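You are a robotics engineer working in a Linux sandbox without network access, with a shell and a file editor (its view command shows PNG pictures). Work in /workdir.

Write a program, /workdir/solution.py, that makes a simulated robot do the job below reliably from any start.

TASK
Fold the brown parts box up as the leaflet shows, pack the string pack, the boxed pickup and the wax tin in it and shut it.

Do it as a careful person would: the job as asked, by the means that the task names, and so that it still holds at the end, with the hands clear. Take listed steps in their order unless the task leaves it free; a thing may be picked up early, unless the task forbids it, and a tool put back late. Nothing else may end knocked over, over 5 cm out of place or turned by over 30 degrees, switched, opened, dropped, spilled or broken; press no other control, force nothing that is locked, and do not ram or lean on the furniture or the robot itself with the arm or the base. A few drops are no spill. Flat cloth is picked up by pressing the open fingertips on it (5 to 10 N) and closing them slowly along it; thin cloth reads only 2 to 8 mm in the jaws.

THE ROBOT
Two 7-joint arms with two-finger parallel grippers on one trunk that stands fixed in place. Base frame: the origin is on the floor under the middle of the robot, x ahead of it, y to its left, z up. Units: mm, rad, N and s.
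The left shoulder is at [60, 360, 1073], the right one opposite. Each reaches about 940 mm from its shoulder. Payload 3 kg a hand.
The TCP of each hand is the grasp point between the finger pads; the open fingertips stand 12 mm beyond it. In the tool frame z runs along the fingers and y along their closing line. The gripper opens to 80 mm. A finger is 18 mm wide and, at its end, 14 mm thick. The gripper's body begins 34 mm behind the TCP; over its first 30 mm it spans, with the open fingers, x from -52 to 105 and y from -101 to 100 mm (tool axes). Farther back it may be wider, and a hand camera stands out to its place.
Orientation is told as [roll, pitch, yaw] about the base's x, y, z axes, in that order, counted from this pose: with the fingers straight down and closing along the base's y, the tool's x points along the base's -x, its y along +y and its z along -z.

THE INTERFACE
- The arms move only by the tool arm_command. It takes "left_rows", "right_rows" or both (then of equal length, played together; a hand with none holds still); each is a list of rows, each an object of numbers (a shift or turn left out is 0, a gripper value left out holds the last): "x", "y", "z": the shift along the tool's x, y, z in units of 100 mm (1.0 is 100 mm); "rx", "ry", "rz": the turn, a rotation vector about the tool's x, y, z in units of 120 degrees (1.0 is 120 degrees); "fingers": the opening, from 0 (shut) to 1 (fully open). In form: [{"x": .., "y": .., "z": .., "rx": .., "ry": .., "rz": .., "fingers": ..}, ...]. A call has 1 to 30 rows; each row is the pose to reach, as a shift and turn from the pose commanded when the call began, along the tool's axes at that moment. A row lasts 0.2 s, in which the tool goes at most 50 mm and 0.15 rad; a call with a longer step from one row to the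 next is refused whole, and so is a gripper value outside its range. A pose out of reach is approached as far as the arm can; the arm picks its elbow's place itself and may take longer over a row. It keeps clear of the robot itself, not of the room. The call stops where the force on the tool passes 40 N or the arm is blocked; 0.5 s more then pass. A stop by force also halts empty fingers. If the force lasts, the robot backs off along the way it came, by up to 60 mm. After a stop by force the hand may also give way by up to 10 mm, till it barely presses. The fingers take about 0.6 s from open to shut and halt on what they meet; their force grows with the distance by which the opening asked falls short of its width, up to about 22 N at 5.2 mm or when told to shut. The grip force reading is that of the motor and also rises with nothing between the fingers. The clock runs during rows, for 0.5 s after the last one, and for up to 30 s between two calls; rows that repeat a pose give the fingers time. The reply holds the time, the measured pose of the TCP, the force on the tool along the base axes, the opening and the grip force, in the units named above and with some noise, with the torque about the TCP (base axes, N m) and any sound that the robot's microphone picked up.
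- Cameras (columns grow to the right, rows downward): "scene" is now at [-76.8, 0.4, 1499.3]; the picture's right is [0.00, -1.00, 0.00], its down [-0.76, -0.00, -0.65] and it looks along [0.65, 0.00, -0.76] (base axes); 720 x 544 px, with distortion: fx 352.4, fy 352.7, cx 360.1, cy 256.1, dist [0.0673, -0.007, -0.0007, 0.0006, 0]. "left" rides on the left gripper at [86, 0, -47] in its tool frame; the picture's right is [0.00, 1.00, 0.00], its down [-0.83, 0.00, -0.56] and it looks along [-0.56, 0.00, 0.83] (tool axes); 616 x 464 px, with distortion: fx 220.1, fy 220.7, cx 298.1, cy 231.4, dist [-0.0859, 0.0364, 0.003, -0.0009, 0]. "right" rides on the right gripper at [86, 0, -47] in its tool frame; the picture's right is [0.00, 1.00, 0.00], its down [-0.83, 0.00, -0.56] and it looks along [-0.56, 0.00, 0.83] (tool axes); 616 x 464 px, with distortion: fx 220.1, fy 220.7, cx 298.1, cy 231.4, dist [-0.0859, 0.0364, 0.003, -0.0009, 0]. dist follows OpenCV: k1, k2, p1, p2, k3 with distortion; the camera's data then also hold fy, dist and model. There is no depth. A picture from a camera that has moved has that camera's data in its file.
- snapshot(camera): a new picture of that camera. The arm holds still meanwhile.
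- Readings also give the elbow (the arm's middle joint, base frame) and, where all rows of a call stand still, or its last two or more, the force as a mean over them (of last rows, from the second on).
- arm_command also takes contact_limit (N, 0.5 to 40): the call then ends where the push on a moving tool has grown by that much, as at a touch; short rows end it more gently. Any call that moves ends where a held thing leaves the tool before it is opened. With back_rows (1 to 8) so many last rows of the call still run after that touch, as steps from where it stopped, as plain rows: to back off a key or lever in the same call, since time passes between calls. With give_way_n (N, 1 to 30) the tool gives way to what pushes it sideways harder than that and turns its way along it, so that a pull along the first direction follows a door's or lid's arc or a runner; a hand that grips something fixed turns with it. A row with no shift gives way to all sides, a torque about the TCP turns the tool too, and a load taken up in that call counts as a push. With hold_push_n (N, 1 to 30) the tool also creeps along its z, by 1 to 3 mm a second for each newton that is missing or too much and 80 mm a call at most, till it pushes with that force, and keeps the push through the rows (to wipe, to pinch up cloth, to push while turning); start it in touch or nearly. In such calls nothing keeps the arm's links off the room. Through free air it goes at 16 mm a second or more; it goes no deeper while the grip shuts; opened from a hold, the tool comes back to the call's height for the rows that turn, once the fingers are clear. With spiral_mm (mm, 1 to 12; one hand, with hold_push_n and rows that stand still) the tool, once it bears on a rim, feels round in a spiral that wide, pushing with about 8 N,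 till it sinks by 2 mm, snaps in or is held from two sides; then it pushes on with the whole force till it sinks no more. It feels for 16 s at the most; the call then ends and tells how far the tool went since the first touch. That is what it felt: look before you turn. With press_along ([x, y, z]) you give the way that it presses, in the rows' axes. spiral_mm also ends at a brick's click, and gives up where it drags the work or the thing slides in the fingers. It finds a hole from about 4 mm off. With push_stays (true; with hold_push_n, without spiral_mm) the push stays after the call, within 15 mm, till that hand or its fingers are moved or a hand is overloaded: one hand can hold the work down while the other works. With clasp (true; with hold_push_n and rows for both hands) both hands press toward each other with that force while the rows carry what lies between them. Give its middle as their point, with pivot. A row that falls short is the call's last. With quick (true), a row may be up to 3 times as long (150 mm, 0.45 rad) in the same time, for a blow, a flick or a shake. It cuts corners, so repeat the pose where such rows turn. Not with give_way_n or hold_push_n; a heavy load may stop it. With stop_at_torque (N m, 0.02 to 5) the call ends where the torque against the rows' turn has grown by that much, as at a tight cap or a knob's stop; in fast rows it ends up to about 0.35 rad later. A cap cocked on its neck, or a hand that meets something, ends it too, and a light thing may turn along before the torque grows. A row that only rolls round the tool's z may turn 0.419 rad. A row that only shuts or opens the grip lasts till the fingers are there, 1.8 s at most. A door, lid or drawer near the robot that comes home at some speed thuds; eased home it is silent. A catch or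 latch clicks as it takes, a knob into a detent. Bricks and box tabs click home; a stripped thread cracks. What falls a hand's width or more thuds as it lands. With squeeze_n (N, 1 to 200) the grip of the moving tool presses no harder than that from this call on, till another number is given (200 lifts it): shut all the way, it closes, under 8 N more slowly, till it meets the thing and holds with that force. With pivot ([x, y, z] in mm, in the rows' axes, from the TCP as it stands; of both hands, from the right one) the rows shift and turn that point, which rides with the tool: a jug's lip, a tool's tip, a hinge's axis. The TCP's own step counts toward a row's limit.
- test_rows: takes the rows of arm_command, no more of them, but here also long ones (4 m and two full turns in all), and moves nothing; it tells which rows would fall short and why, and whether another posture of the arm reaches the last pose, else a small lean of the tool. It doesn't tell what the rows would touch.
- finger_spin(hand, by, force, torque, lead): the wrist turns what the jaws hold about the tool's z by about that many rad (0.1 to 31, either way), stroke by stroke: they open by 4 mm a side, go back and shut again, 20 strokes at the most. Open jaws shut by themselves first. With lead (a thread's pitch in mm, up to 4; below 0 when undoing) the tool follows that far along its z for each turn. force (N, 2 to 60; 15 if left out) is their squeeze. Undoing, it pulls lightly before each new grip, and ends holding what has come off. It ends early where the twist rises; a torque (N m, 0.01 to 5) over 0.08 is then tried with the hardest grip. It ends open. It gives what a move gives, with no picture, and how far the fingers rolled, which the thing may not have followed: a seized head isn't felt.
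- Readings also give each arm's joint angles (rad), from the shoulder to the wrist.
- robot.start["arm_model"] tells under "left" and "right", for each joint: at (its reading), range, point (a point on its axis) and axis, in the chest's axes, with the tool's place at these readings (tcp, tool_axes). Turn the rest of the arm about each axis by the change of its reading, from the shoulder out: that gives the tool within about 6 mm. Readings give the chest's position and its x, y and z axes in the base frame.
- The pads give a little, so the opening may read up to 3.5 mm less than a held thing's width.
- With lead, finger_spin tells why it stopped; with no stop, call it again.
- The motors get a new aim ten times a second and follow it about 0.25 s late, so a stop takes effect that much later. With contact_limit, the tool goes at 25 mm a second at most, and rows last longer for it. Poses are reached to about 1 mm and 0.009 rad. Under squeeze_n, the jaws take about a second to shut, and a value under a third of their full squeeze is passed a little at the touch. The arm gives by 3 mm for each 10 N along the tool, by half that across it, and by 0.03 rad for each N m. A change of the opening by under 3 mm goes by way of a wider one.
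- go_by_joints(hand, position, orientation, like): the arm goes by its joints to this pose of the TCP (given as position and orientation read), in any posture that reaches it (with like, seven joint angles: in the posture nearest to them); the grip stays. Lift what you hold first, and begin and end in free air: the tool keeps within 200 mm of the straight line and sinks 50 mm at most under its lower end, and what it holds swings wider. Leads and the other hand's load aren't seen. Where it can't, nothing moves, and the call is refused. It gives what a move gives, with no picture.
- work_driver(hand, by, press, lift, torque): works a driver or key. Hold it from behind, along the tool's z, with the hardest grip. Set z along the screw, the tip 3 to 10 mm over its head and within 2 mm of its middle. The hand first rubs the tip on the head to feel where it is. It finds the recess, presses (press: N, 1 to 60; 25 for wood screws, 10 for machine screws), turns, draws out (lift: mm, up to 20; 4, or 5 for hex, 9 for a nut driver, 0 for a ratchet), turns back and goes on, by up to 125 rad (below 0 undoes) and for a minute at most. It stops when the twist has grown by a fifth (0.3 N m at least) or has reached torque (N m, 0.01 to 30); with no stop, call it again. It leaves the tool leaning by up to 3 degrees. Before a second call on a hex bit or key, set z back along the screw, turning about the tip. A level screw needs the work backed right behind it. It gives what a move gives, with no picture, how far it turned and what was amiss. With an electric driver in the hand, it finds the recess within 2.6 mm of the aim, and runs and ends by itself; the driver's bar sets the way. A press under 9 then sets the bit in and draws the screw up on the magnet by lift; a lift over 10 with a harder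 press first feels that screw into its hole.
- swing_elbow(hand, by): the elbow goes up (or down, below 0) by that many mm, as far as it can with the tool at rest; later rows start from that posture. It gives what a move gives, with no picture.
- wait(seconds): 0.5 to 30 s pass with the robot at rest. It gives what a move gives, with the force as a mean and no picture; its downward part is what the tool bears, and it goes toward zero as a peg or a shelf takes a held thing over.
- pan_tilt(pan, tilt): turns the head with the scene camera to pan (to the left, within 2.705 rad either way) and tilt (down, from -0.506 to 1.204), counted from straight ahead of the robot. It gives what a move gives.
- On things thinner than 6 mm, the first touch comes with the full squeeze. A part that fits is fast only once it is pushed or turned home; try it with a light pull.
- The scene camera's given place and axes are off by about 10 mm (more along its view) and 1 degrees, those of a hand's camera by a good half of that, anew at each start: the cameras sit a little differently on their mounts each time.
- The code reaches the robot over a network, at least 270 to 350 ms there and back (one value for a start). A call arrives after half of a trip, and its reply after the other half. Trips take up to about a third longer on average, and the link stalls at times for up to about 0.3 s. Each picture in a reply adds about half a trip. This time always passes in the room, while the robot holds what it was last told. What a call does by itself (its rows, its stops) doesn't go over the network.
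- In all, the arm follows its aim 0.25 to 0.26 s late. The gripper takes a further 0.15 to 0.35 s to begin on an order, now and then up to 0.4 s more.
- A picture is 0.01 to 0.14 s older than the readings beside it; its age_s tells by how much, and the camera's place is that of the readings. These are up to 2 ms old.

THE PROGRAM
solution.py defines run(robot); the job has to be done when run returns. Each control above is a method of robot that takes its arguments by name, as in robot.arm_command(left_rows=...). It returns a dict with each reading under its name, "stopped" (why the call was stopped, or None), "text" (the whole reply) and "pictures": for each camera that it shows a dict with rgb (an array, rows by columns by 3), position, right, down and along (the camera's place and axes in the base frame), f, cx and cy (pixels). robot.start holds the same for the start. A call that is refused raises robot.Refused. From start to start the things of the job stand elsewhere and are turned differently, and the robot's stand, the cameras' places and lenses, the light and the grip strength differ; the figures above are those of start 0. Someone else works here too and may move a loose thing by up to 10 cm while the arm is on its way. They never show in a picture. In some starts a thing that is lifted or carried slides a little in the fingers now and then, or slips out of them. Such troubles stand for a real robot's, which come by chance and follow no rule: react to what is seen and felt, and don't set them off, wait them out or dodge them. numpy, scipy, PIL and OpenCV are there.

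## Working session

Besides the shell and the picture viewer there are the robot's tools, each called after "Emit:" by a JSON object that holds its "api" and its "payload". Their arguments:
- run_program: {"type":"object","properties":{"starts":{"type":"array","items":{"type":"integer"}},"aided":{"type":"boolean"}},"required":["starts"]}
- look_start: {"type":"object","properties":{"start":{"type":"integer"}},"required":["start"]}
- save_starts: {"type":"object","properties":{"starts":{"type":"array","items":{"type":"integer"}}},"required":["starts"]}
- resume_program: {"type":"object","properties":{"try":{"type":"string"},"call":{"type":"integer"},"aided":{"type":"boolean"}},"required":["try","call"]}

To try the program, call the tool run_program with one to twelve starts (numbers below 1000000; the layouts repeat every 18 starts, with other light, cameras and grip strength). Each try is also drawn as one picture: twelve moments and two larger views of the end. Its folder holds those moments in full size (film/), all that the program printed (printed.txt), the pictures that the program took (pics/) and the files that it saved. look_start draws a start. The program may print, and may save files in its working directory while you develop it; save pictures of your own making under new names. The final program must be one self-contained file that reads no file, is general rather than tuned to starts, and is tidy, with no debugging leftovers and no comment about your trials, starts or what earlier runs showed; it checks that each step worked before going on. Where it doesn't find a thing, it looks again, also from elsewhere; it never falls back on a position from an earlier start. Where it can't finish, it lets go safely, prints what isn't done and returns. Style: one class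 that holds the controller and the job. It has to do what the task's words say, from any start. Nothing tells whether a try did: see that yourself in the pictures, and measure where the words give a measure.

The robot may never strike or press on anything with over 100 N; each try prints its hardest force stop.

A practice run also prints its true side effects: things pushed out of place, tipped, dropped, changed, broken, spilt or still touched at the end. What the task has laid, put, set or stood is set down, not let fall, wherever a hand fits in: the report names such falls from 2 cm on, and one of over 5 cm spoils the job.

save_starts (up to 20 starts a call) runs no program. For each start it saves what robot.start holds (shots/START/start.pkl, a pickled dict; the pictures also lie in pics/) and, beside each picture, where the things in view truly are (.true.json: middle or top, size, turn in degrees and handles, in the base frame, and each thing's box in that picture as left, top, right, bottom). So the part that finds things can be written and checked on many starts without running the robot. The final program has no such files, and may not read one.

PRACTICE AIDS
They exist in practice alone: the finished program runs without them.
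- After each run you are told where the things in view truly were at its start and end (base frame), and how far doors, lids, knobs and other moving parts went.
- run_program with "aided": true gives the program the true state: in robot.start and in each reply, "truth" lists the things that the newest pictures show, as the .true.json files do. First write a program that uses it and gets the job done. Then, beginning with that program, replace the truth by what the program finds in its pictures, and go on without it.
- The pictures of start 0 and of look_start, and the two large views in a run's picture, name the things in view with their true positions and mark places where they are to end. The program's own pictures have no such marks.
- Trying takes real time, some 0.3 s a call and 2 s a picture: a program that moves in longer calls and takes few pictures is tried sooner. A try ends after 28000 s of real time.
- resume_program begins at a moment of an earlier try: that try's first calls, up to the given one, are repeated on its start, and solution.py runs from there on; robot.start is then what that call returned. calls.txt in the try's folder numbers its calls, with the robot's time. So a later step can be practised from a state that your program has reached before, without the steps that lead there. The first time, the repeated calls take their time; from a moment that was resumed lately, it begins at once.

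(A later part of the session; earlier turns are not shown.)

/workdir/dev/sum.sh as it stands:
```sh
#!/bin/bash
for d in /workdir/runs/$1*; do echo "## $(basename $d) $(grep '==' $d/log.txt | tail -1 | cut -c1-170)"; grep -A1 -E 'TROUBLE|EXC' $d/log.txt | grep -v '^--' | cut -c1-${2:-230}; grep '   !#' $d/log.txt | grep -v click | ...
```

Emit:
{"api": "run_program", "payload": {"starts": [6,7,9,11,1,10], "aided": true}}

```text
start 6: the program ran to its end; ended at 227 s after 126 calls; force stops 0; side effects: none; picture: runs/048_start6/film.png
truly, at the start (base frame, mm): brown parts box middle [476.0, -234.0, 741.0], turned 1.0 degrees; string pack middle [661.0, 96.0, 748.0], turned -91.0 degrees; brown parts box inside top [476.0, -232.0, 743.0], turned 1.0 degrees; boxed pickup middle [728.0, -88.0, 750.0], turned -92.0 degrees; wax tin middle [722.0, -277.0, 749.0], turned 73.0 degrees; brown parts box lid flap middle [471.0, 40.0, 741.0], turned to 0.0 degrees (shut 90.0, open 0.0); brown parts box front wall middle [477.0, -330.0, 741.0], turned to -0.0 degrees (shut 90.0, open 0.0); brown parts box wall top middle [478.0, -358.0, 741.0], turned to -0.0 degrees (shut 90.0, open 0.0); brown parts box inner wall middle [478.0, -385.0, 741.0], turned to -0.0 degrees (shut 90.0, open 0.0); brown parts box left front ear middle [371.0, -333.0, 741.0], turned to -0.0 degrees (shut 90.0, open 0.0); brown parts box lid middle [473.0, -46.0, 741.0], turned to -0.0 degrees (shut 90.0, open 0.0); brown parts box right front ear middle [583.0, -329.0, 741.0], turned to -0.0 degrees (shut 90.0, open 0.0); brown parts box right lid wing middle [568.0, -42.0, 741.0], turned to 0.0 degrees (shut 90.0, open 0.0); brown parts box left lid wing middle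 [377.0, -45.0, 741.0], turned to 0.0 degrees (shut 90.0, open 0.0); brown parts box left side middle [370.0, -235.0, 741.0], turned to -0.0 degrees (shut 90.0, open 0.0); brown parts box right side middle [582.0, -232.0, 741.0], turned to -0.0 degrees (shut 90.0, open 0.0)
truly, at the end (base frame, mm): brown parts box middle [459.0, 24.0, 741.0], turned 4.0 degrees; string pack middle [661.0, 96.0, 748.0], turned -91.0 degrees; brown parts box inside top [459.0, 26.0, 743.0], turned 4.0 degrees; boxed pickup middle [728.0, -88.0, 750.0], turned -92.0 degrees; wax tin middle [722.0, -277.0, 749.0], turned 73.0 degrees; brown parts box right side middle [565.0, 31.0, 742.0], turned to 1.0 degrees (shut 90.0, open 0.0); brown parts box left side middle [373.0, 18.0, 766.0], turned to 77.6 degrees (shut 90.0, open 0.0); brown parts box right front ear middle [571.0, -67.0, 742.0], turned to -0.0 degrees (shut 90.0, open 0.0); brown parts box left front ear middle [379.0, -79.0, 765.0], turned to -0.7 degrees (shut 90.0, open 0.0); brown parts box front wall middle [466.0, -72.0, 742.0], turned to 0.0 degrees (shut 90.0, open 0.0); brown parts box right back ear middle [559.0, 126.0, 742.0], turned to 0.1 degrees (shut 90.0, open 0.0); brown parts box wall top middle [467.0, -100.0, 742.0], turned to -0.0 degrees (shut 90.0, open 0.0); brown parts box left back ear middle [366.0, 114.0, 765.0], turned to -0.7 degrees (shut 90.0, open 0.0); brown parts box back wall middle [453.0, 120.0, 742.0], turned to 0.0 degrees (shut 90.0, open 0.0); brown parts box inner wall middle [469.0, -127.0, 742.0], turned to -0.0 degrees (shut 90.0, open 0.0); brown parts box right lid wing middle [542.0, 220.0, 742.0], turned to 0.0 degrees (shut 90.0, open 0.0)
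truly, parts that move: brown parts box lid flap turns from 90 (shut) to 0 (open) degrees: 0 at the start, 0 to 0 on the way, 0 at the end; brown parts box front wall turns from 90 (shut) to 0 (open) degrees: -0 at the start, -0 to 0.1 on the way, 0 at the end; brown parts box wall top turns from 90 (shut) to 0 (open) degrees: -0 at the start, -0 to -0 on the way, -0 at the end; brown parts box inner wall turns from 90 (shut) to 0 (open) degrees: -0 at the start, -0 to -0 on the way, -0 at the end; brown parts box left front ear turns from 90 (shut) to 0 (open) degrees: -0 at the start, -11.5 to -0 on the way, -0.7 at the end; brown parts box lid turns from 90 (shut) to 0 (open) degrees: -0 at the start, -0.2 to -0 on the way, -0 at the end; brown parts box right front ear turns from 90 (shut) to 0 (open) degrees: -0 at the start, -0 to -0 on the way, -0 at the end; brown parts box right lid wing turns from 90 (shut) to 0 (open) degrees: 0 at the start, 0 to 0 on the way, 0 at the end
fold far side: something is in the way
fold far side: a pose is out of reach
fold far side: a pose is out of reach
fold far side: a pose is out of reach
FAILED fold_far_side
STOP a pose is out of reach

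start 7: the program ran to its end; ended at 1296 s after 647 calls; force stops 0; side effects: none; picture: runs/048_start7/film.png
truly, at the start (base frame, mm): brown parts box middle [432.0, 134.0, 741.0], turned 16.0 degrees; string pack middle [568.0, -157.0, 748.0], turned -14.0 degrees; brown parts box inside top [432.0, 136.0, 743.0], turned 16.0 degrees; boxed pickup middle [619.0, 281.0, 750.0], turned 109.0 degrees; wax tin middle [601.0, -40.0, 749.0], turned -105.0 degrees; brown parts box right lid wing middle [472.0, 344.0, 741.0], turned to 0.0 degrees (shut 90.0, open 0.0); brown parts box right back ear middle [508.0, 255.0, 741.0], turned to 0.0 degrees (shut 90.0, open 0.0); brown parts box lid middle [381.0, 314.0, 741.0], turned to 0.0 degrees (shut 90.0, open 0.0); brown parts box lid flap middle [357.0, 398.0, 741.0], turned to 0.0 degrees (shut 90.0, open 0.0); brown parts box back wall middle [406.0, 227.0, 741.0], turned to -0.0 degrees (shut 90.0, open 0.0); brown parts box right side middle [534.0, 163.0, 741.0], turned to -0.0 degrees (shut 90.0, open 0.0); brown parts box inner wall middle [474.0, -11.0, 741.0], turned to 0.0 degrees (shut 90.0, open 0.0); pin block middle [718.0, 565.0, 749.0], turned -90.0 degrees; locating pin middle [740.0, 565.0, 762.0], turned 90.0 degrees; brown parts box wall top middle [466.0, 15.0, 741.0], turned to -0.0 degrees (shut 90.0, open 0.0); brown parts box right front ear middle [561.0, 70.0, 741.0], turned to -0.0 degrees (shut 90.0, open 0.0)
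truly, at the end (base frame, mm): brown parts box middle [431.0, 18.0, 741.0], turned 6.0 degrees; string pack middle [387.0, 21.0, 751.0], turned 97.0 degrees; brown parts box inside top [431.0, 20.0, 743.0], turned 6.0 degrees; boxed pickup middle [453.0, 61.0, 753.0], turned -174.0 degrees; wax tin middle [458.0, 5.0, 752.0], turned -154.0 degrees; brown parts box lid middle [430.0, 25.0, 787.0], turned to 95.0 degrees (shut 90.0, open 0.0); brown parts box back wall middle [423.0, 90.0, 766.0], turned to 87.6 degrees (shut 90.0, open 0.0); brown parts box left back ear middle [370.0, 80.0, 766.0], turned to 89.6 degrees (shut 90.0, open 0.0); brown parts box right back ear middle [477.0, 92.0, 766.0], turned to 89.5 degrees (shut 90.0, open 0.0); brown parts box left lid wing middle [355.0, 15.0, 769.0], turned to 91.3 degrees (shut 90.0, open 0.0); brown parts box right lid wing middle [506.0, 31.0, 769.0], turned to 92.2 degrees (shut 90.0, open 0.0); brown parts box left side middle [350.0, 9.0, 766.0], turned to 89.7 degrees (shut 90.0, open 0.0); brown parts box wall top middle [439.0, -50.0, 791.0], turned to 89.5 degrees (shut 90.0, open 0.0); brown parts box right side middle [512.0, 27.0, 766.0], turned to 89.7 degrees (shut 90.0, open 0.0); brown parts box lid flap middle [438.0, -42.0, 764.0], turned to 84.7 degrees (shut 90.0, open 0.0); brown parts box inner wall middle [438.0, -46.0, 766.0], turned to 89.7 degrees (shut 90.0, open 0.0)
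truly, parts that move: brown parts box right lid wing turns from 90 (shut) to 0 (open) degrees: 0 at the start, 0 to 167 on the way, 92.2 at the end; brown parts box right back ear turns from 90 (shut) to 0 (open) degrees: 0 at the start, -12.2 to 167.8 on the way, 89.5 at the end; brown parts box lid turns from 90 (shut) to 0 (open) degrees: 0 at the start, -0.6 to 95 on the way, 95 at the end; brown parts box lid flap turns from 90 (shut) to 0 (open) degrees: 0 at the start, 0 to 111.4 on the way, 84.7 at the end; brown parts box back wall turns from 90 (shut) to 0 (open) degrees: -0 at the start, -0.7 to 90.6 on the way, 87.6 at the end; brown parts box right side turns from 90 (shut) to 0 (open) degrees: -0 at the start, -0 to 140.6 on the way, 89.7 at the end; brown parts box inner wall turns from 90 (shut) to 0 (open) degrees: 0 at the start, 0 to 122.7 on the way, 89.7 at the end; brown parts box wall top turns from 90 (shut) to 0 (open) degrees: -0 at the start, -0.2 to 91.6 on the way, 89.5 at the end
shut: something is in the way
shut: a pose is out of reach
shut: a pose is out of reach
shut: a pose is out of reach
FAILED shut
STOP a pose is out of reach

start 9: the program ran to its end; ended at 1192 s after 582 calls; force stops 0; side effects: none; picture: runs/048_start9/film.png
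truly, at the start (base frame, mm): brown parts box middle [648.0, -5.0, 741.0], turned -6.0 degrees; string pack middle [860.0, 61.0, 748.0], turned -9.0 degrees; brown parts box inside top [648.0, -3.0, 743.0], turned -6.0 degrees; boxed pickup middle [864.0, -65.0, 750.0], turned -66.0 degrees; wax tin middle [746.0, -253.0, 749.0], turned -30.0 degrees; brown parts box lid middle [669.0, 181.0, 741.0], turned to -0.0 degrees (shut 90.0, open 0.0); brown parts box left lid wing middle [575.0, 195.0, 741.0], turned to 0.0 degrees (shut 90.0, open 0.0); brown parts box lid flap middle [679.0, 267.0, 741.0], turned to 0.0 degrees (shut 90.0, open 0.0); brown parts box back wall middle [659.0, 91.0, 741.0], turned to -0.0 degrees (shut 90.0, open 0.0); brown parts box left back ear middle [553.0, 102.0, 741.0], turned to 0.0 degrees (shut 90.0, open 0.0); brown parts box right lid wing middle [764.0, 174.0, 741.0], turned to 0.0 degrees (shut 90.0, open 0.0); brown parts box right back ear middle [764.0, 79.0, 741.0], turned to 0.0 degrees (shut 90.0, open 0.0); brown parts box inner wall middle [631.0, -155.0, 741.0], turned to 0.0 degrees (shut 90.0, open 0.0); brown parts box left front ear middle [532.0, -90.0, 741.0], turned to -0.0 degrees (shut 90.0, open 0.0); brown parts box left side middle [542.0, 7.0, 741.0], turned to -0.0 degrees (shut 90.0, open 0.0); brown parts box wall top middle [634.0, -128.0, 741.0], turned to -0.0 degrees (shut 90.0, open 0.0)
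truly, at the end (base frame, mm): brown parts box middle [604.0, 31.0, 741.0], turned 9.0 degrees; string pack middle [560.0, 31.0, 751.0], turned -81.0 degrees; brown parts box inside top [604.0, 33.0, 743.0], turned 9.0 degrees; boxed pickup middle [864.0, -65.0, 750.0], turned -66.0 degrees; wax tin middle [746.0, -253.0, 749.0], turned -30.0 degrees; brown parts box lid flap middle [570.0, 254.0, 863.0], turned to 49.1 degrees (shut 90.0, open 0.0); brown parts box left lid wing middle [504.0, 177.0, 823.0], turned to 91.2 degrees (shut 90.0, open 0.0); brown parts box lid middle [579.0, 197.0, 806.0], turned to -0.5 degrees (shut 90.0, open 0.0); brown parts box right lid wing middle [656.0, 201.0, 823.0], turned to 91.4 degrees (shut 90.0, open 0.0); brown parts box back wall middle [590.0, 122.0, 755.0], turned to 34.3 degrees (shut 90.0, open 0.0); brown parts box left back ear middle [540.0, 90.0, 766.0], turned to 91.2 degrees (shut 90.0, open 0.0); brown parts box right back ear middle [648.0, 106.0, 766.0], turned to 91.4 degrees (shut 90.0, open 0.0); brown parts box wall top middle [615.0, -37.0, 791.0], turned to 89.9 degrees (shut 90.0, open 0.0); brown parts box left side middle [523.0, 19.0, 766.0], turned to 89.3 degrees (shut 90.0, open 0.0); brown parts box front wall middle [615.0, -40.0, 766.0], turned to 89.4 degrees (shut 90.0, open 0.0); brown parts box inner wall middle [614.0, -33.0, 766.0], turned to 89.3 degrees (shut 90.0, open 0.0)
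truly, parts that move: brown parts box lid turns from 90 (shut) to 0 (open) degrees: -0 at the start, -0.7 to 2.1 on the way, -0.5 at the end; brown parts box left lid wing turns from 90 (shut) to 0 (open) degrees: 0 at the start, 0 to 165.2 on the way, 91.2 at the end; brown parts box lid flap turns from 90 (shut) to 0 (open) degrees: 0 at the start, 0 to 91.1 on the way, 49.1 at the end; brown parts box back wall turns from 90 (shut) to 0 (open) degrees: -0 at the start, -1.3 to 86.1 on the way, 34.3 at the end; brown parts box left back ear turns from 90 (shut) to 0 (open) degrees: 0 at the start, -7.3 to 167 on the way, 91.2 at the end; brown parts box right lid wing turns from 90 (shut) to 0 (open) degrees: 0 at the start, 0 to 164.8 on the way, 91.4 at the end; brown parts box right back ear turns from 90 (shut) to 0 (open) degrees: 0 at the start, -13.2 to 165.8 on the way, 91.4 at the end; brown parts box inner wall turns from 90 (shut) to 0 (open) degrees: 0 at the start, 0 to 124 on the way, 89.3 at the end
pack boxed pickup: the boxed pickup is out of reach
pack boxed pickup: the boxed pickup is out of reach
pack boxed pickup: the boxed pickup is out of reach
pack boxed pickup: the boxed pickup is out of reach
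FAILED pack_boxed_pickup

start 11: the program ran to its end; ended at 1372 s after 660 calls; force stops 1, the hardest at 40 N; side effects: none; picture: runs/048_start11/film.png
truly, at the start (base frame, mm): brown parts box middle [457.0, -107.0, 741.0], turned -11.0 degrees; string pack middle [637.0, 174.0, 748.0], turned 104.0 degrees; brown parts box inside top [458.0, -106.0, 743.0], turned -11.0 degrees; boxed pickup middle [709.0, -37.0, 750.0], turned 154.0 degrees; wax tin middle [678.0, -210.0, 749.0], turned -90.0 degrees; brown parts box lid flap middle [511.0, 161.0, 741.0], turned to 0.0 degrees (shut 90.0, open 0.0); brown parts box lid middle [494.0, 76.0, 741.0], turned to -0.0 degrees (shut 90.0, open 0.0); brown parts box left lid wing middle [401.0, 98.0, 741.0], turned to 0.0 degrees (shut 90.0, open 0.0); brown parts box right lid wing middle [588.0, 60.0, 741.0], turned to 0.0 degrees (shut 90.0, open 0.0); brown parts box back wall middle [476.0, -13.0, 741.0], turned to -0.0 degrees (shut 90.0, open 0.0); brown parts box left back ear middle [372.0, 7.0, 741.0], turned to 0.0 degrees (shut 90.0, open 0.0); brown parts box right back ear middle [580.0, -34.0, 741.0], turned to 0.0 degrees (shut 90.0, open 0.0); brown parts box inner wall middle [428.0, -256.0, 741.0], turned to -0.0 degrees (shut 90.0, open 0.0); brown parts box right front ear middle [542.0, -224.0, 741.0], turned to -0.0 degrees (shut 90.0, open 0.0); brown parts box wall top middle [433.0, -229.0, 741.0], turned to -0.0 degrees (shut 90.0, open 0.0); brown parts box front wall middle [438.0, -202.0, 741.0], turned to -0.0 degrees (shut 90.0, open 0.0)
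truly, at the end (base frame, mm): brown parts box middle [464.0, 15.0, 741.0], turned 14.0 degrees; string pack middle [421.0, 13.0, 751.0], turned 103.0 degrees; brown parts box inside top [463.0, 17.0, 743.0], turned 14.0 degrees; boxed pickup middle [481.0, 62.0, 753.0], turned -167.0 degrees; wax tin middle [494.0, 4.0, 752.0], turned -149.0 degrees; brown parts box lid middle [462.0, 21.0, 787.0], turned to 94.8 degrees (shut 90.0, open 0.0); brown parts box back wall middle [446.0, 85.0, 766.0], turned to 87.9 degrees (shut 90.0, open 0.0); brown parts box left back ear middle [395.0, 68.0, 766.0], turned to 90.0 degrees (shut 90.0, open 0.0); brown parts box right back ear middle [500.0, 94.0, 766.0], turned to 90.0 degrees (shut 90.0, open 0.0); brown parts box left lid wing middle [388.0, 1.0, 769.0], turned to 90.9 degrees (shut 90.0, open 0.0); brown parts box right lid wing middle [537.0, 38.0, 769.0], turned to 92.2 degrees (shut 90.0, open 0.0); brown parts box left side middle [384.0, -5.0, 766.0], turned to 89.6 degrees (shut 90.0, open 0.0); brown parts box right side middle [543.0, 34.0, 766.0], turned to 89.6 degrees (shut 90.0, open 0.0); brown parts box wall top middle [480.0, -52.0, 791.0], turned to 90.0 degrees (shut 90.0, open 0.0); brown parts box lid flap middle [478.0, -44.0, 764.0], turned to 85.0 degrees (shut 90.0, open 0.0); brown parts box inner wall middle [479.0, -48.0, 766.0], turned to 89.2 degrees (shut 90.0, open 0.0)
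truly, parts that move: brown parts box lid flap turns from 90 (shut) to 0 (open) degrees: 0 at the start, 0 to 110.1 on the way, 85 at the end; brown parts box lid turns from 90 (shut) to 0 (open) degrees: -0 at the start, -0.5 to 94.8 on the way, 94.8 at the end; brown parts box left lid wing turns from 90 (shut) to 0 (open) degrees: 0 at the start, -0.1 to 164.5 on the way, 90.9 at the end; brown parts box right lid wing turns from 90 (shut) to 0 (open) degrees: 0 at the start, 0 to 167 on the way, 92.2 at the end; brown parts box back wall turns from 90 (shut) to 0 (open) degrees: -0 at the start, -0.9 to 90.6 on the way, 87.9 at the end; brown parts box left back ear turns from 90 (shut) to 0 (open) degrees: 0 at the start, -8.8 to 167.4 on the way, 90 at the end; brown parts box right back ear turns from 90 (shut) to 0 (open) degrees: 0 at the start, -8.2 to 167 on the way, 90 at the end; brown parts box inner wall turns from 90 (shut) to 0 (open) degrees: -0 at the start, -0 to 122.9 on the way, 89.2 at the end
lock front wall: stopped in row 1 (right hand): the force on the tool passed its limit at 40 N (the readings are from after the stop); the commanded pose is now the measured one
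pack boxed pickup: the boxed pickup is out of reach
shut: a pose is out of reach
shut: a pose is out of reach
shut: a pose is out of reach
shut: a pose is out of reach
FAILED shut
STOP a pose is out of reach

start 1: the program ran to its end; ended at 1088 s after 501 calls; force stops 0; side effects: none; picture: runs/048_start1/film.png
truly, at the start (base frame, mm): brown parts box middle [636.0, 81.0, 741.0], turned 18.0 degrees; string pack middle [791.0, 226.0, 748.0], turned 87.0 degrees; brown parts box inside top [635.0, 83.0, 743.0], turned 18.0 degrees; boxed pickup middle [859.0, 36.0, 750.0], turned 156.0 degrees; wax tin middle [734.0, -168.0, 749.0], turned -171.0 degrees; brown parts box left lid wing middle [487.0, 234.0, 741.0], turned to 0.0 degrees (shut 90.0, open 0.0); brown parts box lid middle [579.0, 260.0, 741.0], turned to -0.0 degrees (shut 90.0, open 0.0); brown parts box lid flap middle [553.0, 342.0, 741.0], turned to 0.0 degrees (shut 90.0, open 0.0); brown parts box left back ear middle [506.0, 140.0, 741.0], turned to 0.0 degrees (shut 90.0, open 0.0); brown parts box back wall middle [606.0, 173.0, 741.0], turned to -0.0 degrees (shut 90.0, open 0.0); brown parts box right lid wing middle [669.0, 291.0, 741.0], turned to 0.0 degrees (shut 90.0, open 0.0); brown parts box inner wall middle [681.0, -63.0, 741.0], turned to 0.0 degrees (shut 90.0, open 0.0); brown parts box right back ear middle [708.0, 204.0, 741.0], turned to 0.0 degrees (shut 90.0, open 0.0); brown parts box left front ear middle [564.0, -44.0, 741.0], turned to -0.0 degrees (shut 90.0, open 0.0); brown parts box left side middle [534.0, 49.0, 741.0], turned to -0.0 degrees (shut 90.0, open 0.0); brown parts box wall top middle [673.0, -37.0, 741.0], turned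 to -0.0 degrees (shut 90.0, open 0.0)
truly, at the end (base frame, mm): brown parts box middle [612.0, 72.0, 742.0], turned 6.0 degrees; string pack middle [791.0, 226.0, 748.0], turned 87.0 degrees; brown parts box inside top [612.0, 74.0, 743.0], turned 6.0 degrees; boxed pickup middle [859.0, 36.0, 750.0], turned 156.0 degrees; wax tin middle [734.0, -168.0, 749.0], turned -171.0 degrees; brown parts box lid flap middle [585.0, 344.0, 742.0], turned to 0.9 degrees (shut 90.0, open 0.0); brown parts box left lid wing middle [498.0, 252.0, 742.0], turned to 0.2 degrees (shut 90.0, open 0.0); brown parts box lid middle [593.0, 258.0, 741.0], turned to 0.1 degrees (shut 90.0, open 0.0); brown parts box left back ear middle [544.0, 133.0, 773.0], turned to 91.2 degrees (shut 90.0, open 0.0); brown parts box right lid wing middle [688.0, 271.0, 742.0], turned to 0.1 degrees (shut 90.0, open 0.0); brown parts box back wall middle [602.0, 168.0, 742.0], turned to -0.1 degrees (shut 90.0, open 0.0); brown parts box right back ear middle [667.0, 145.0, 773.0], turned to 91.1 degrees (shut 90.0, open 0.0); brown parts box left side middle [524.0, 63.0, 765.0], turned to 74.2 degrees (shut 90.0, open 0.0); brown parts box wall top middle [623.0, -46.0, 753.0], turned to 112.1 degrees (shut 90.0, open 0.0); brown parts box left front ear middle [559.0, -9.0, 773.0], turned to 76.6 degrees (shut 90.0, open 0.0); brown parts box right side middle [700.0, 81.0, 765.0], turned to 73.9 degrees (shut 90.0, open 0.0)
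truly, parts that move: brown parts box left lid wing turns from 90 (shut) to 0 (open) degrees: 0 at the start, 0 to 0.2 on the way, 0.2 at the end; brown parts box lid turns from 90 (shut) to 0 (open) degrees: -0 at the start, -0.4 to 0.9 on the way, 0.1 at the end; brown parts box lid flap turns from 90 (shut) to 0 (open) degrees: 0 at the start, 0 to 1.3 on the way, 0.9 at the end; brown parts box left back ear turns from 90 (shut) to 0 (open) degrees: 0 at the start, -8.5 to 165.1 on the way, 91.2 at the end; brown parts box back wall turns from 90 (shut) to 0 (open) degrees: -0 at the start, -1.2 to 1.7 on the way, -0.1 at the end; brown parts box right lid wing turns from 90 (shut) to 0 (open) degrees: 0 at the start, 0 to 0.1 on the way, 0.1 at the end; brown parts box inner wall turns from 90 (shut) to 0 (open) degrees: 0 at the start, 0 to 124.9 on the way, 71.1 at the end; brown parts box right back ear turns from 90 (shut) to 0 (open) degrees: 0 at the start, -7.9 to 165.6 on the way, 91.1 at the end
lock front wall: the tabs are not in their slots
lock front wall: the tabs are not in their slots
lock front wall: the box is not seen where it should be
lock front wall: the box is not seen where it should be
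FAILED lock_front_wall

start 10: the program ran to its end; ended at 1239 s after 613 calls; force stops 0; side effects: none; picture: runs/048_start10/film.png
truly, at the start (base frame, mm): brown parts box middle [611.0, -101.0, 741.0], turned -13.0 degrees; string pack middle [829.0, 139.0, 748.0], turned 106.0 degrees; brown parts box inside top [612.0, -99.0, 743.0], turned -13.0 degrees; boxed pickup middle [834.0, 6.0, 750.0], turned 26.0 degrees; wax tin middle [800.0, -181.0, 749.0], turned 155.0 degrees; brown parts box inner wall middle [578.0, -249.0, 741.0], turned to 0.0 degrees (shut 90.0, open 0.0); brown parts box wall top middle [584.0, -222.0, 741.0], turned to -0.0 degrees (shut 90.0, open 0.0); brown parts box front wall middle [590.0, -195.0, 741.0], turned to -0.0 degrees (shut 90.0, open 0.0); brown parts box left front ear middle [487.0, -173.0, 741.0], turned to -0.0 degrees (shut 90.0, open 0.0); brown parts box left lid wing middle [560.0, 106.0, 741.0], turned to 0.0 degrees (shut 90.0, open 0.0); brown parts box lid flap middle [671.0, 166.0, 741.0], turned to 0.0 degrees (shut 90.0, open 0.0); brown parts box left side middle [508.0, -78.0, 741.0], turned to -0.0 degrees (shut 90.0, open 0.0); brown parts box right front ear middle [694.0, -219.0, 741.0], turned to -0.0 degrees (shut 90.0, open 0.0); brown parts box lid middle [652.0, 82.0, 741.0], turned to 0.0 degrees (shut 90.0, open 0.0); brown parts box left back ear middle [529.0, 16.0, 741.0], turned to 0.0 degrees (shut 90.0, open 0.0); brown parts box right side middle [715.0, -124.0, 741.0], turned to -0.0 degrees (shut 90.0, open 0.0)
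truly, at the end (base frame, mm): brown parts box middle [613.0, 35.0, 741.0], turned 7.0 degrees; string pack middle [570.0, 37.0, 751.0], turned 98.0 degrees; brown parts box inside top [613.0, 36.0, 743.0], turned 7.0 degrees; boxed pickup middle [815.0, -79.0, 750.0], turned 26.0 degrees; wax tin middle [800.0, -181.0, 749.0], turned 155.0 degrees; brown parts box lid flap middle [585.0, 256.0, 866.0], turned to 49.8 degrees (shut 90.0, open 0.0); brown parts box left lid wing middle [517.0, 182.0, 825.0], turned to 92.3 degrees (shut 90.0, open 0.0); brown parts box lid middle [592.0, 200.0, 808.0], turned to -0.6 degrees (shut 90.0, open 0.0); brown parts box right lid wing middle [668.0, 201.0, 825.0], turned to 92.6 degrees (shut 90.0, open 0.0); brown parts box back wall middle [601.0, 126.0, 756.0], turned to 35.4 degrees (shut 90.0, open 0.0); brown parts box left back ear middle [551.0, 94.0, 766.0], turned to 92.3 degrees (shut 90.0, open 0.0); brown parts box right back ear middle [658.0, 109.0, 766.0], turned to 91.1 degrees (shut 90.0, open 0.0); brown parts box left side middle [532.0, 24.0, 766.0], turned to 89.4 degrees (shut 90.0, open 0.0); brown parts box wall top middle [622.0, -33.0, 791.0], turned to 90.4 degrees (shut 90.0, open 0.0); brown parts box front wall middle [622.0, -37.0, 766.0], turned to 89.4 degrees (shut 90.0, open 0.0); brown parts box inner wall middle [621.0, -29.0, 766.0], turned to 88.8 degrees (shut 90.0, open 0.0)
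truly, parts that move: brown parts box inner wall turns from 90 (shut) to 0 (open) degrees: 0 at the start, 0 to 124.2 on the way, 88.8 at the end; brown parts box wall top turns from 90 (shut) to 0 (open) degrees: -0 at the start, -0.2 to 91.6 on the way, 90.4 at the end; brown parts box front wall turns from 90 (shut) to 0 (open) degrees: -0 at the start, -0.2 to 92.1 on the way, 89.4 at the end; brown parts box left front ear turns from 90 (shut) to 0 (open) degrees: -0 at the start, -8.2 to 142.5 on the way, 89.6 at the end; brown parts box left lid wing turns from 90 (shut) to 0 (open) degrees: 0 at the start, 0 to 167 on the way, 92.3 at the end; brown parts box lid flap turns from 90 (shut) to 0 (open) degrees: 0 at the start, 0 to 91.7 on the way, 49.8 at the end; brown parts box left side turns from 90 (shut) to 0 (open) degrees: -0 at the start, -0 to 138.6 on the way, 89.4 at the end; brown parts box right front ear turns from 90 (shut) to 0 (open) degrees: -0 at the start, -7.9 to 142.1 on the way, 89.6 at the end
pack boxed pickup: the boxed pickup is no longer there
pack boxed pickup: the boxed pickup is no longer there
pack boxed pickup: the boxed pickup is no longer there
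pack boxed pickup: the boxed pickup cannot be gripped squarely
FAILED pack_boxed_pickup
```

```bash
cd /workdir; dev/sum.sh 048
```

```text
## 048_start1 #267 == raise_front_wall t=555 real=558 box[0.4 -2.7]y-0.0 Ns=69 Fs=74 NFe=79 NBe=93 FBe=92 F=44 T=4 I=32 B=0 Lid=-0 Nw=0 Fw=0 Fl=0 
TROUBLE RuntimeError('the tabs are not in their slots') ['lock_front_wall:891']
#330 at L[-4 170 12] F[-1 -0 -0] g80 R[-5 -80 150] F[0 -0 0] g80 box[2.3 1.6]y-0.0 Ns=81 Fs=81 NFe=81 NBe=92 FBe=92 F=53 T=39 I=70 B=-0 Lid=0 Nw=0 Fw=0 Fl=1 
TROUBLE RuntimeError('the tabs are not in their slots') ['lock_front_wall:891']
#405 at L[4 170 11] F[0 -0 0] g80 R[6 -79 150] F[-0 -1 0] g80 box[9.3 43.1]y0.1 Ns=78 Fs=78 NFe=78 FFe=77 NBe=92 FBe=91 T=61 I=37 B=0 Lid=-0 Nw=0 Fw=0 Fl=1 
TROUBLE RuntimeError('the box is not seen where it should be') ['lock_front_wall:889', 'look:1333', 'look:556']
#480 at L[1 170 12] F[-1 -1 0] g80 R[0 -81 150] F[-1 -0 0] g80 box[10.1 -3.8]y0.4 Ns=74 Fs=74 NFe=77 FFe=75 NBe=91 FBe=91 T=112 I=71 B=-0 Lid=0 Nw=0 Fw=0 Fl=1 
TROUBLE RuntimeError('the box is not seen where it should be') ['lock_front_wall:882', 'roll_inner_wall:837', 'hold:632', 'approach:624', 'look:1333', 'look:556']
#498 at L[0 169 108] F[-1 0 0] g80 R[-201 -453 199] F[1 0 1] g0 box[5.4 1.0]y0.3 Ns=74 Fs=74 NFe=77 FFe=75 NBe=91 FBe=91 B=-0 Lid=0 Nw=0 Fw=0 Fl=1 
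## 048_start10 #494 == pack_string_pack t=1023 real=1026 box[-0.3 1.4]y0.2 Ns=89 Fs=89 NBe=92 FBe=91 F=89 T=90 B=35 Lid=-1 Nw=92 Fw=93 Fl=50 
TROUBLE RuntimeError('the boxed pickup is no longer there') ['pack_boxed_pickup:1137', 'pack:1113', 'take:1011']
#504 at L[-113 386 198] F[0 0 1] g0 R[187 -65 49] F[1 -1 0] g80 box[-0.3 1.4]y0.2 Fs=89 FFe=90 FBe=91 F=89 T=90 I=89 B=35 Nw=92 Fw=93 Fl=50 
TROUBLE RuntimeError('the boxed pickup is no longer there') ['pack_boxed_pickup:1137', 'pack:1113', 'take:1011']
#522 at L[-117 384 200] F[-0 -0 -0] g0 R[215 -54 58] F[-0 -0 0] g80 box[-0.1 1.9]y0.4 Fs=89 FBe=91 F=89 T=90 I=89 B=35 Lid=-1 Nw=92 Fw=93 Fl=50 
TROUBLE RuntimeError('the boxed pickup is no longer there') ['pack_boxed_pickup:1137', 'pack:1113', 'take:1011']
#541 at L[-117 381 201] F[-1 0 -1] g0 R[190 -65 55] F[0 -0 0] g80 box[-0.5 1.9]y0.4 Ns=89 Fs=89 NBe=92 FBe=91 F=89 T=90 I=89 B=35 Nw=92 Fw=93 Fl=50 
TROUBLE RuntimeError('the boxed pickup cannot be gripped squarely') ['pack_boxed_pickup:1137', 'pack:1118']
#613 at L[-118 386 201] F[1 2 0] g0 R[-215 -406 200] F[0 0 0] g0 box[0.1 1.9]y0.5 Ns=89 Fs=89 NBe=92 FBe=91 F=89 T=90 B=35 Lid=-1 Nw=92 Fw=93 Fl=50 
   !#291 stopped in row 5 (right hand): the held thing left the tool; the commanded pose is now the measured one
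## 048_start11 #616 == pack_wax_tin t=1285 real=1147 box[0.3 0.3]y-0.0 Ns=89 Fs=89 NBe=92 FBe=88 T=90 B=34 Lid=-0 Nw=91 Fw=93 Fl=51 
TROUBLE RuntimeError('stopped in row 1 (right hand): the force on the tool passed its limit at 40 N (the readings are from after ['lock_front_wall:885', 'press_tabs_home:870', 'stay:268', 'shift:265', 'move:262', 'play:230']
#308 at L[-0 171 13] F[-1 1 -0] g80 R[1 -70 7] F[0 -1 1] g9 box[0.8 -1.5]y0.1 Ns=88 Fs=88 NFe=90 FFe=90 F=90 T=72 I=108 B=-0 Lid=0 Nw=0 Fw=0 Fl=0 
TROUBLE RuntimeError('the boxed pickup is out of reach') ['pack_boxed_pickup:1137', 'pack:1113', 'take:1013', 'choose_grip:999']
#539 at L[60 368 200] F[1 0 0] g0 R[225 -112 55] F[-0 0 1] g80 box[-1.1 0.8]y0.0 Fs=89 FFe=90 FBe=91 F=89 T=90 I=89 Lid=-0 Nw=91 Fw=93 Fl=51 
TROUBLE RuntimeError('a pose is out of reach') ['shut:1225', 'inspect_cover:1163', 'hover:282', 'shift:265', 'move:262', 'play:230']
#656 at L[-1 45 69] F[-0 -1 -1] g76 R[-113 -400 202] F[1 -0 -1] g0 box[0.9 -1.6]y0.3 Ns=90 Fs=90 NBe=90 FBe=90 T=90 I=89 B=88 Lid=95 Nw=91 Fw=92 Fl=85 
TROUBLE RuntimeError('a pose is out of reach') ['clear_hands:1234', 'let_go:311', 'shift:265', 'move:262', 'play:230']
#657 at L[-2 46 78] F[0 1 -0] g76 R[-113 -400 202] F[1 -0 -1] g0 box[0.9 -1.6]y0.3 Ns=90 Fs=90 NBe=90 FBe=90 T=90 I=89 B=88 Lid=95 Nw=91 Fw=92 Fl=85 
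TROUBLE RuntimeError('a pose is out of reach') ['clear_hands:1234', 'let_go:311', 'shift:265', 'move:262', 'play:230']
#658 at L[-2 46 86] F[1 -0 0] g76 R[-113 -400 202] F[-0 1 -0] g0 box[0.9 -1.6]y0.3 Ns=90 Fs=90 NBe=90 FBe=90 T=90 I=89 B=88 Lid=95 Nw=91 Fw=92 Fl=85 
TROUBLE RuntimeError('a pose is out of reach') ['clear_hands:1234', 'let_go:311', 'shift:265', 'move:262', 'play:230']
#659 at L[-3 47 94] F[-1 1 0] g76 R[-113 -400 202] F[0 1 2] g0 box[0.9 -1.6]y0.3 Ns=90 Fs=90 NBe=90 FBe=90 T=90 I=89 B=88 Lid=95 Nw=91 Fw=92 Fl=85 
EXC RuntimeError('a pose is out of reach') ['clear_hands:1234', 'let_go:311', 'shift:265', 'move:262', 'play:230']
#660 STOP L[-4 48 103] F[1 0 1] g76 R[-113 -400 202] F[1 1 0] g0 box[0.9 -1.6]y0.3 Ns=90 Fs=90 NBe=90 FBe=90 T=90 I=89 B=88 Lid=95 Nw=91 Fw=92 Fl=85 
   !#308 stopped in row 1 (right hand): the force on the tool passed its limit at 40 N (the readings are from after the stop); the
   !#656 left hand out of reach, approached as far as the arm can: row 1 (row 1: joint 5, 6 at its end (1 is at the shoulder); sho
   !#657 left hand out of reach, approached as far as the arm can: row 3 (row 3: joint 5, 6 at its end (1 is at the shoulder); sho
   !#658 left hand out of reach, approached as far as the arm can: row 3 (row 3: joint 5, 6 at its end (1 is at the shoulder); sho
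   !#659 left hand out of reach, approached as far as the arm can: row 3 (row 3: joint 5, 6 at its end (1 is at the shoulder); sho
   !#660 left hand out of reach, approached as far as the arm can: row 3 (row 3: joint 5, 6 at its end (1 is at the shoulder); sho
## 048_start6 #107 == square_up t=191 real=160 box[0.2 1.1]y0.5 Ns=78 Fs=1 NFe=-1 NBe=-1 FBe=0 T=-0 I=-0 B=-0 Lid=0 Nw=0 Fw=0 Fl=0 
TROUBLE RuntimeError('something is in the way') ['fold_far_side:709', 'fold_flat_panel:689', 'lift_edge:652', 'move_exactly:274']
#121 at L[144 -24 3] F[0 1 -0] g0 R[-41 -21 4] F[-4 -2 25] g0 box[0.3 0.7]y0.4 Ns=78 Fs=1 NFe=-1 FFe=-0 NBe=-1 FBe=0 F=0 T=-0 I=-0 B=0 Lid=-0 
TROUBLE RuntimeError('a pose is out of reach') ['clear_hands:1235', 'park:294', 'shift:265', 'move:262', 'play:230']
#123 at L[144 -24 3] F[-1 1 0] g0 R[-42 -21 67] F[-0 -0 1] g0 box[-0.7 0.8]y-0.2 Ns=78 Fs=1 NFe=-1 FFe=-0 NBe=-1 FBe=0 F=0 T=-0 I=-0 B=0 Fw=0 
TROUBLE RuntimeError('a pose is out of reach') ['clear_hands:1234', 'let_go:311', 'shift:265', 'move:262', 'play:230']
#124 at L[144 -24 3] F[-0 -0 1] g0 R[-43 -21 67] F[-1 1 -0] g0 box[-0.7 0.8]y-0.2 Ns=78 Fs=1 NFe=-1 FFe=-0 NBe=-1 FBe=0 F=0 T=-0 I=-0 B=0 Fw=0 
TROUBLE RuntimeError('a pose is out of reach') ['clear_hands:1234', 'let_go:311', 'shift:265', 'move:262', 'play:230']
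#125 at L[144 -24 3] F[0 1 0] g0 R[-42 -21 67] F[1 -1 -0] g0 box[-0.7 0.8]y-0.2 Ns=78 Fs=1 NFe=-1 FFe=-0 NBe=-1 FBe=0 F=0 T=-0 I=-0 B=0 Fw=0 
EXC RuntimeError('a pose is out of reach') ['clear_hands:1234', 'let_go:311', 'shift:265', 'move:262', 'play:230']
#126 STOP L[144 -24 3] F[1 -0 0] g0 R[-43 -21 67] F[-1 0 0] g0 box[-0.7 0.8]y-0.2 Ns=78 Fs=1 NFe=-1 FFe=-0 NBe=-1 FBe=0 F=0 T=-0 I=-0 B=0 Fw=0 
   !#123 right hand out of reach, approached as far as the arm can: row 2 (row 2: the arm would meet the other arm; short by 15.0 
   !#124 right hand out of reach, approached as far as the arm can: row 1 (row 1: the arm would meet the other arm; short by 5.0 m
   !#125 right hand out of reach, approached as far as the arm can: row 1 (row 1: the arm would meet the other arm; short by 5.0 m
   !#126 right hand out of reach, approached as far as the arm can: row 1 (row 1: the arm would meet the other arm; short by 5.0 m
## 048_start7 #571 == pack_wax_tin t=1153 real=1123 box[-0.7 -0.6]y0.2 Ns=89 Fs=89 NBe=92 FBe=88 T=90 B=33 Lid=-1 Nw=91 Fw=92 Fl=50 
TROUBLE RuntimeError('something is in the way') ['shut:1219', 'swing_lid_over:1180', 'reach:289', 'move_exactly:274']
#588 at L[-0 255 68] F[-0 -0 -0] g0 R[-0 -80 45] F[1 -0 1] g0 box[0.3 0.0]y0.1 Ns=89 Fs=89 NFe=90 NBe=92 F=89 T=90 I=89 Lid=-1 Nw=91 Fw=92 Fl=50 
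TROUBLE RuntimeError('a pose is out of reach') ['shut:1225', 'inspect_cover:1163', 'hover:282', 'shift:265', 'move:262', 'play:230']
#644 at L[2 43 90] F[-0 0 -0] g76 R[-23 -420 199] F[1 -0 0] g0 box[2.1 -1.1]y0.6 Ns=90 Fs=90 NBe=90 FBe=90 T=90 I=90 B=88 Lid=95 Nw=91 Fw=92 Fl=85 
TROUBLE RuntimeError('a pose is out of reach') ['clear_hands:1234', 'let_go:311', 'shift:265', 'move:262', 'play:230']
#645 at L[1 43 99] F[-0 -0 0] g76 R[-23 -420 199] F[0 -1 -2] g0 box[2.1 -1.1]y0.6 Ns=90 Fs=90 NBe=90 FBe=90 T=90 I=90 B=88 Lid=95 Nw=91 Fw=92 Fl=85 
TROUBLE RuntimeError('a pose is out of reach') ['clear_hands:1234', 'let_go:311', 'shift:265', 'move:262', 'play:230']
#646 at L[0 45 107] F[0 1 0] g76 R[-23 -420 199] F[-0 1 -0] g0 box[2.1 -1.1]y0.6 Ns=90 Fs=90 NBe=90 FBe=90 T=90 I=90 B=88 Lid=95 Nw=91 Fw=92 Fl=85 
EXC RuntimeError('a pose is out of reach') ['clear_hands:1234', 'let_go:311', 'shift:265', 'move:262', 'play:230']
#647 STOP L[-1 46 117] F[-0 1 0] g76 R[-23 -420 200] F[-0 -1 1] g0 box[2.1 -1.1]y0.6 Ns=90 Fs=90 NBe=90 FBe=90 T=90 I=90 B=88 Lid=95 Nw=91 Fw=92 Fl=85 
   !#302 stopped in row 4 (right hand): the held thing left the tool; the commanded pose is now the measured one
   !#644 left hand out of reach, approached as far as the arm can: row 1 (row 1: joint 5, 6 at its end (1 is at the shoulder); sho
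   !#645 left hand out of reach, approached as far as the arm can: row 3 (row 3: joint 5, 6 at its end (1 is at the shoulder); sho
   !#646 left hand out of reach, approached as far as the arm can: row 3 (row 3: joint 5, 6 at its end (1 is at the shoulder); sho
   !#647 left hand out of reach, approached as far as the arm can: row 3 (row 3: joint 5, 6 at its end (1 is at the shoulder); sho
## 048_start9 #517 == pack_string_pack t=1065 real=999 box[0.6 -0.9]y0.2 Ns=89 Fs=89 NBe=91 FBe=91 F=89 T=90 I=89 B=34 Lid=-0 Nw=91 Fw=91 Fl=49 
TROUBLE RuntimeError('the boxed pickup is out of reach') ['pack_boxed_pickup:1137', 'pack:1113', 'take:1013', 'choose_grip:999']
#524 at L[-97 385 201] F[0 -0 0] g0 R[240 -135 101] F[1 -1 2] g80 box[0.6 -0.9]y0.2 Fs=89 FFe=90 FBe=91 F=89 T=90 I=89 Lid=-0 Nw=91 Fw=91 Fl=49 
TROUBLE RuntimeError('the boxed pickup is out of reach') ['pack_boxed_pickup:1137', 'pack:1113', 'take:1013', 'choose_grip:999']
#542 at L[-99 387 200] F[-0 -0 0] g0 R[243 -132 102] F[0 -1 -1] g80 box[0.6 -0.1]y0.4 Fs=89 FFe=90 FBe=91 F=89 T=90 I=89 Lid=-0 Nw=91 Fw=91 Fl=49 
TROUBLE RuntimeError('the boxed pickup is out of reach') ['pack_boxed_pickup:1137', 'pack:1113', 'take:1013', 'choose_grip:999']
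#560 at L[-99 387 200] F[1 0 0] g0 R[244 -134 100] F[-0 1 0] g80 box[0.6 -0.2]y0.4 Fs=89 FFe=90 FBe=91 F=89 T=90 I=89 Lid=-0 Nw=91 Fw=91 Fl=49 
TROUBLE RuntimeError('the boxed pickup is out of reach') ['pack_boxed_pickup:1137', 'pack:1113', 'take:1013', 'choose_grip:999']
#578 at L[-99 387 200] F[-1 -1 0] g0 R[242 -134 104] F[0 0 -0] g80 box[0.7 0.0]y0.4 Fs=89 FFe=90 FBe=91 F=89 T=90 I=89 Lid=-0 Nw=91 Fw=91 Fl=49 
```

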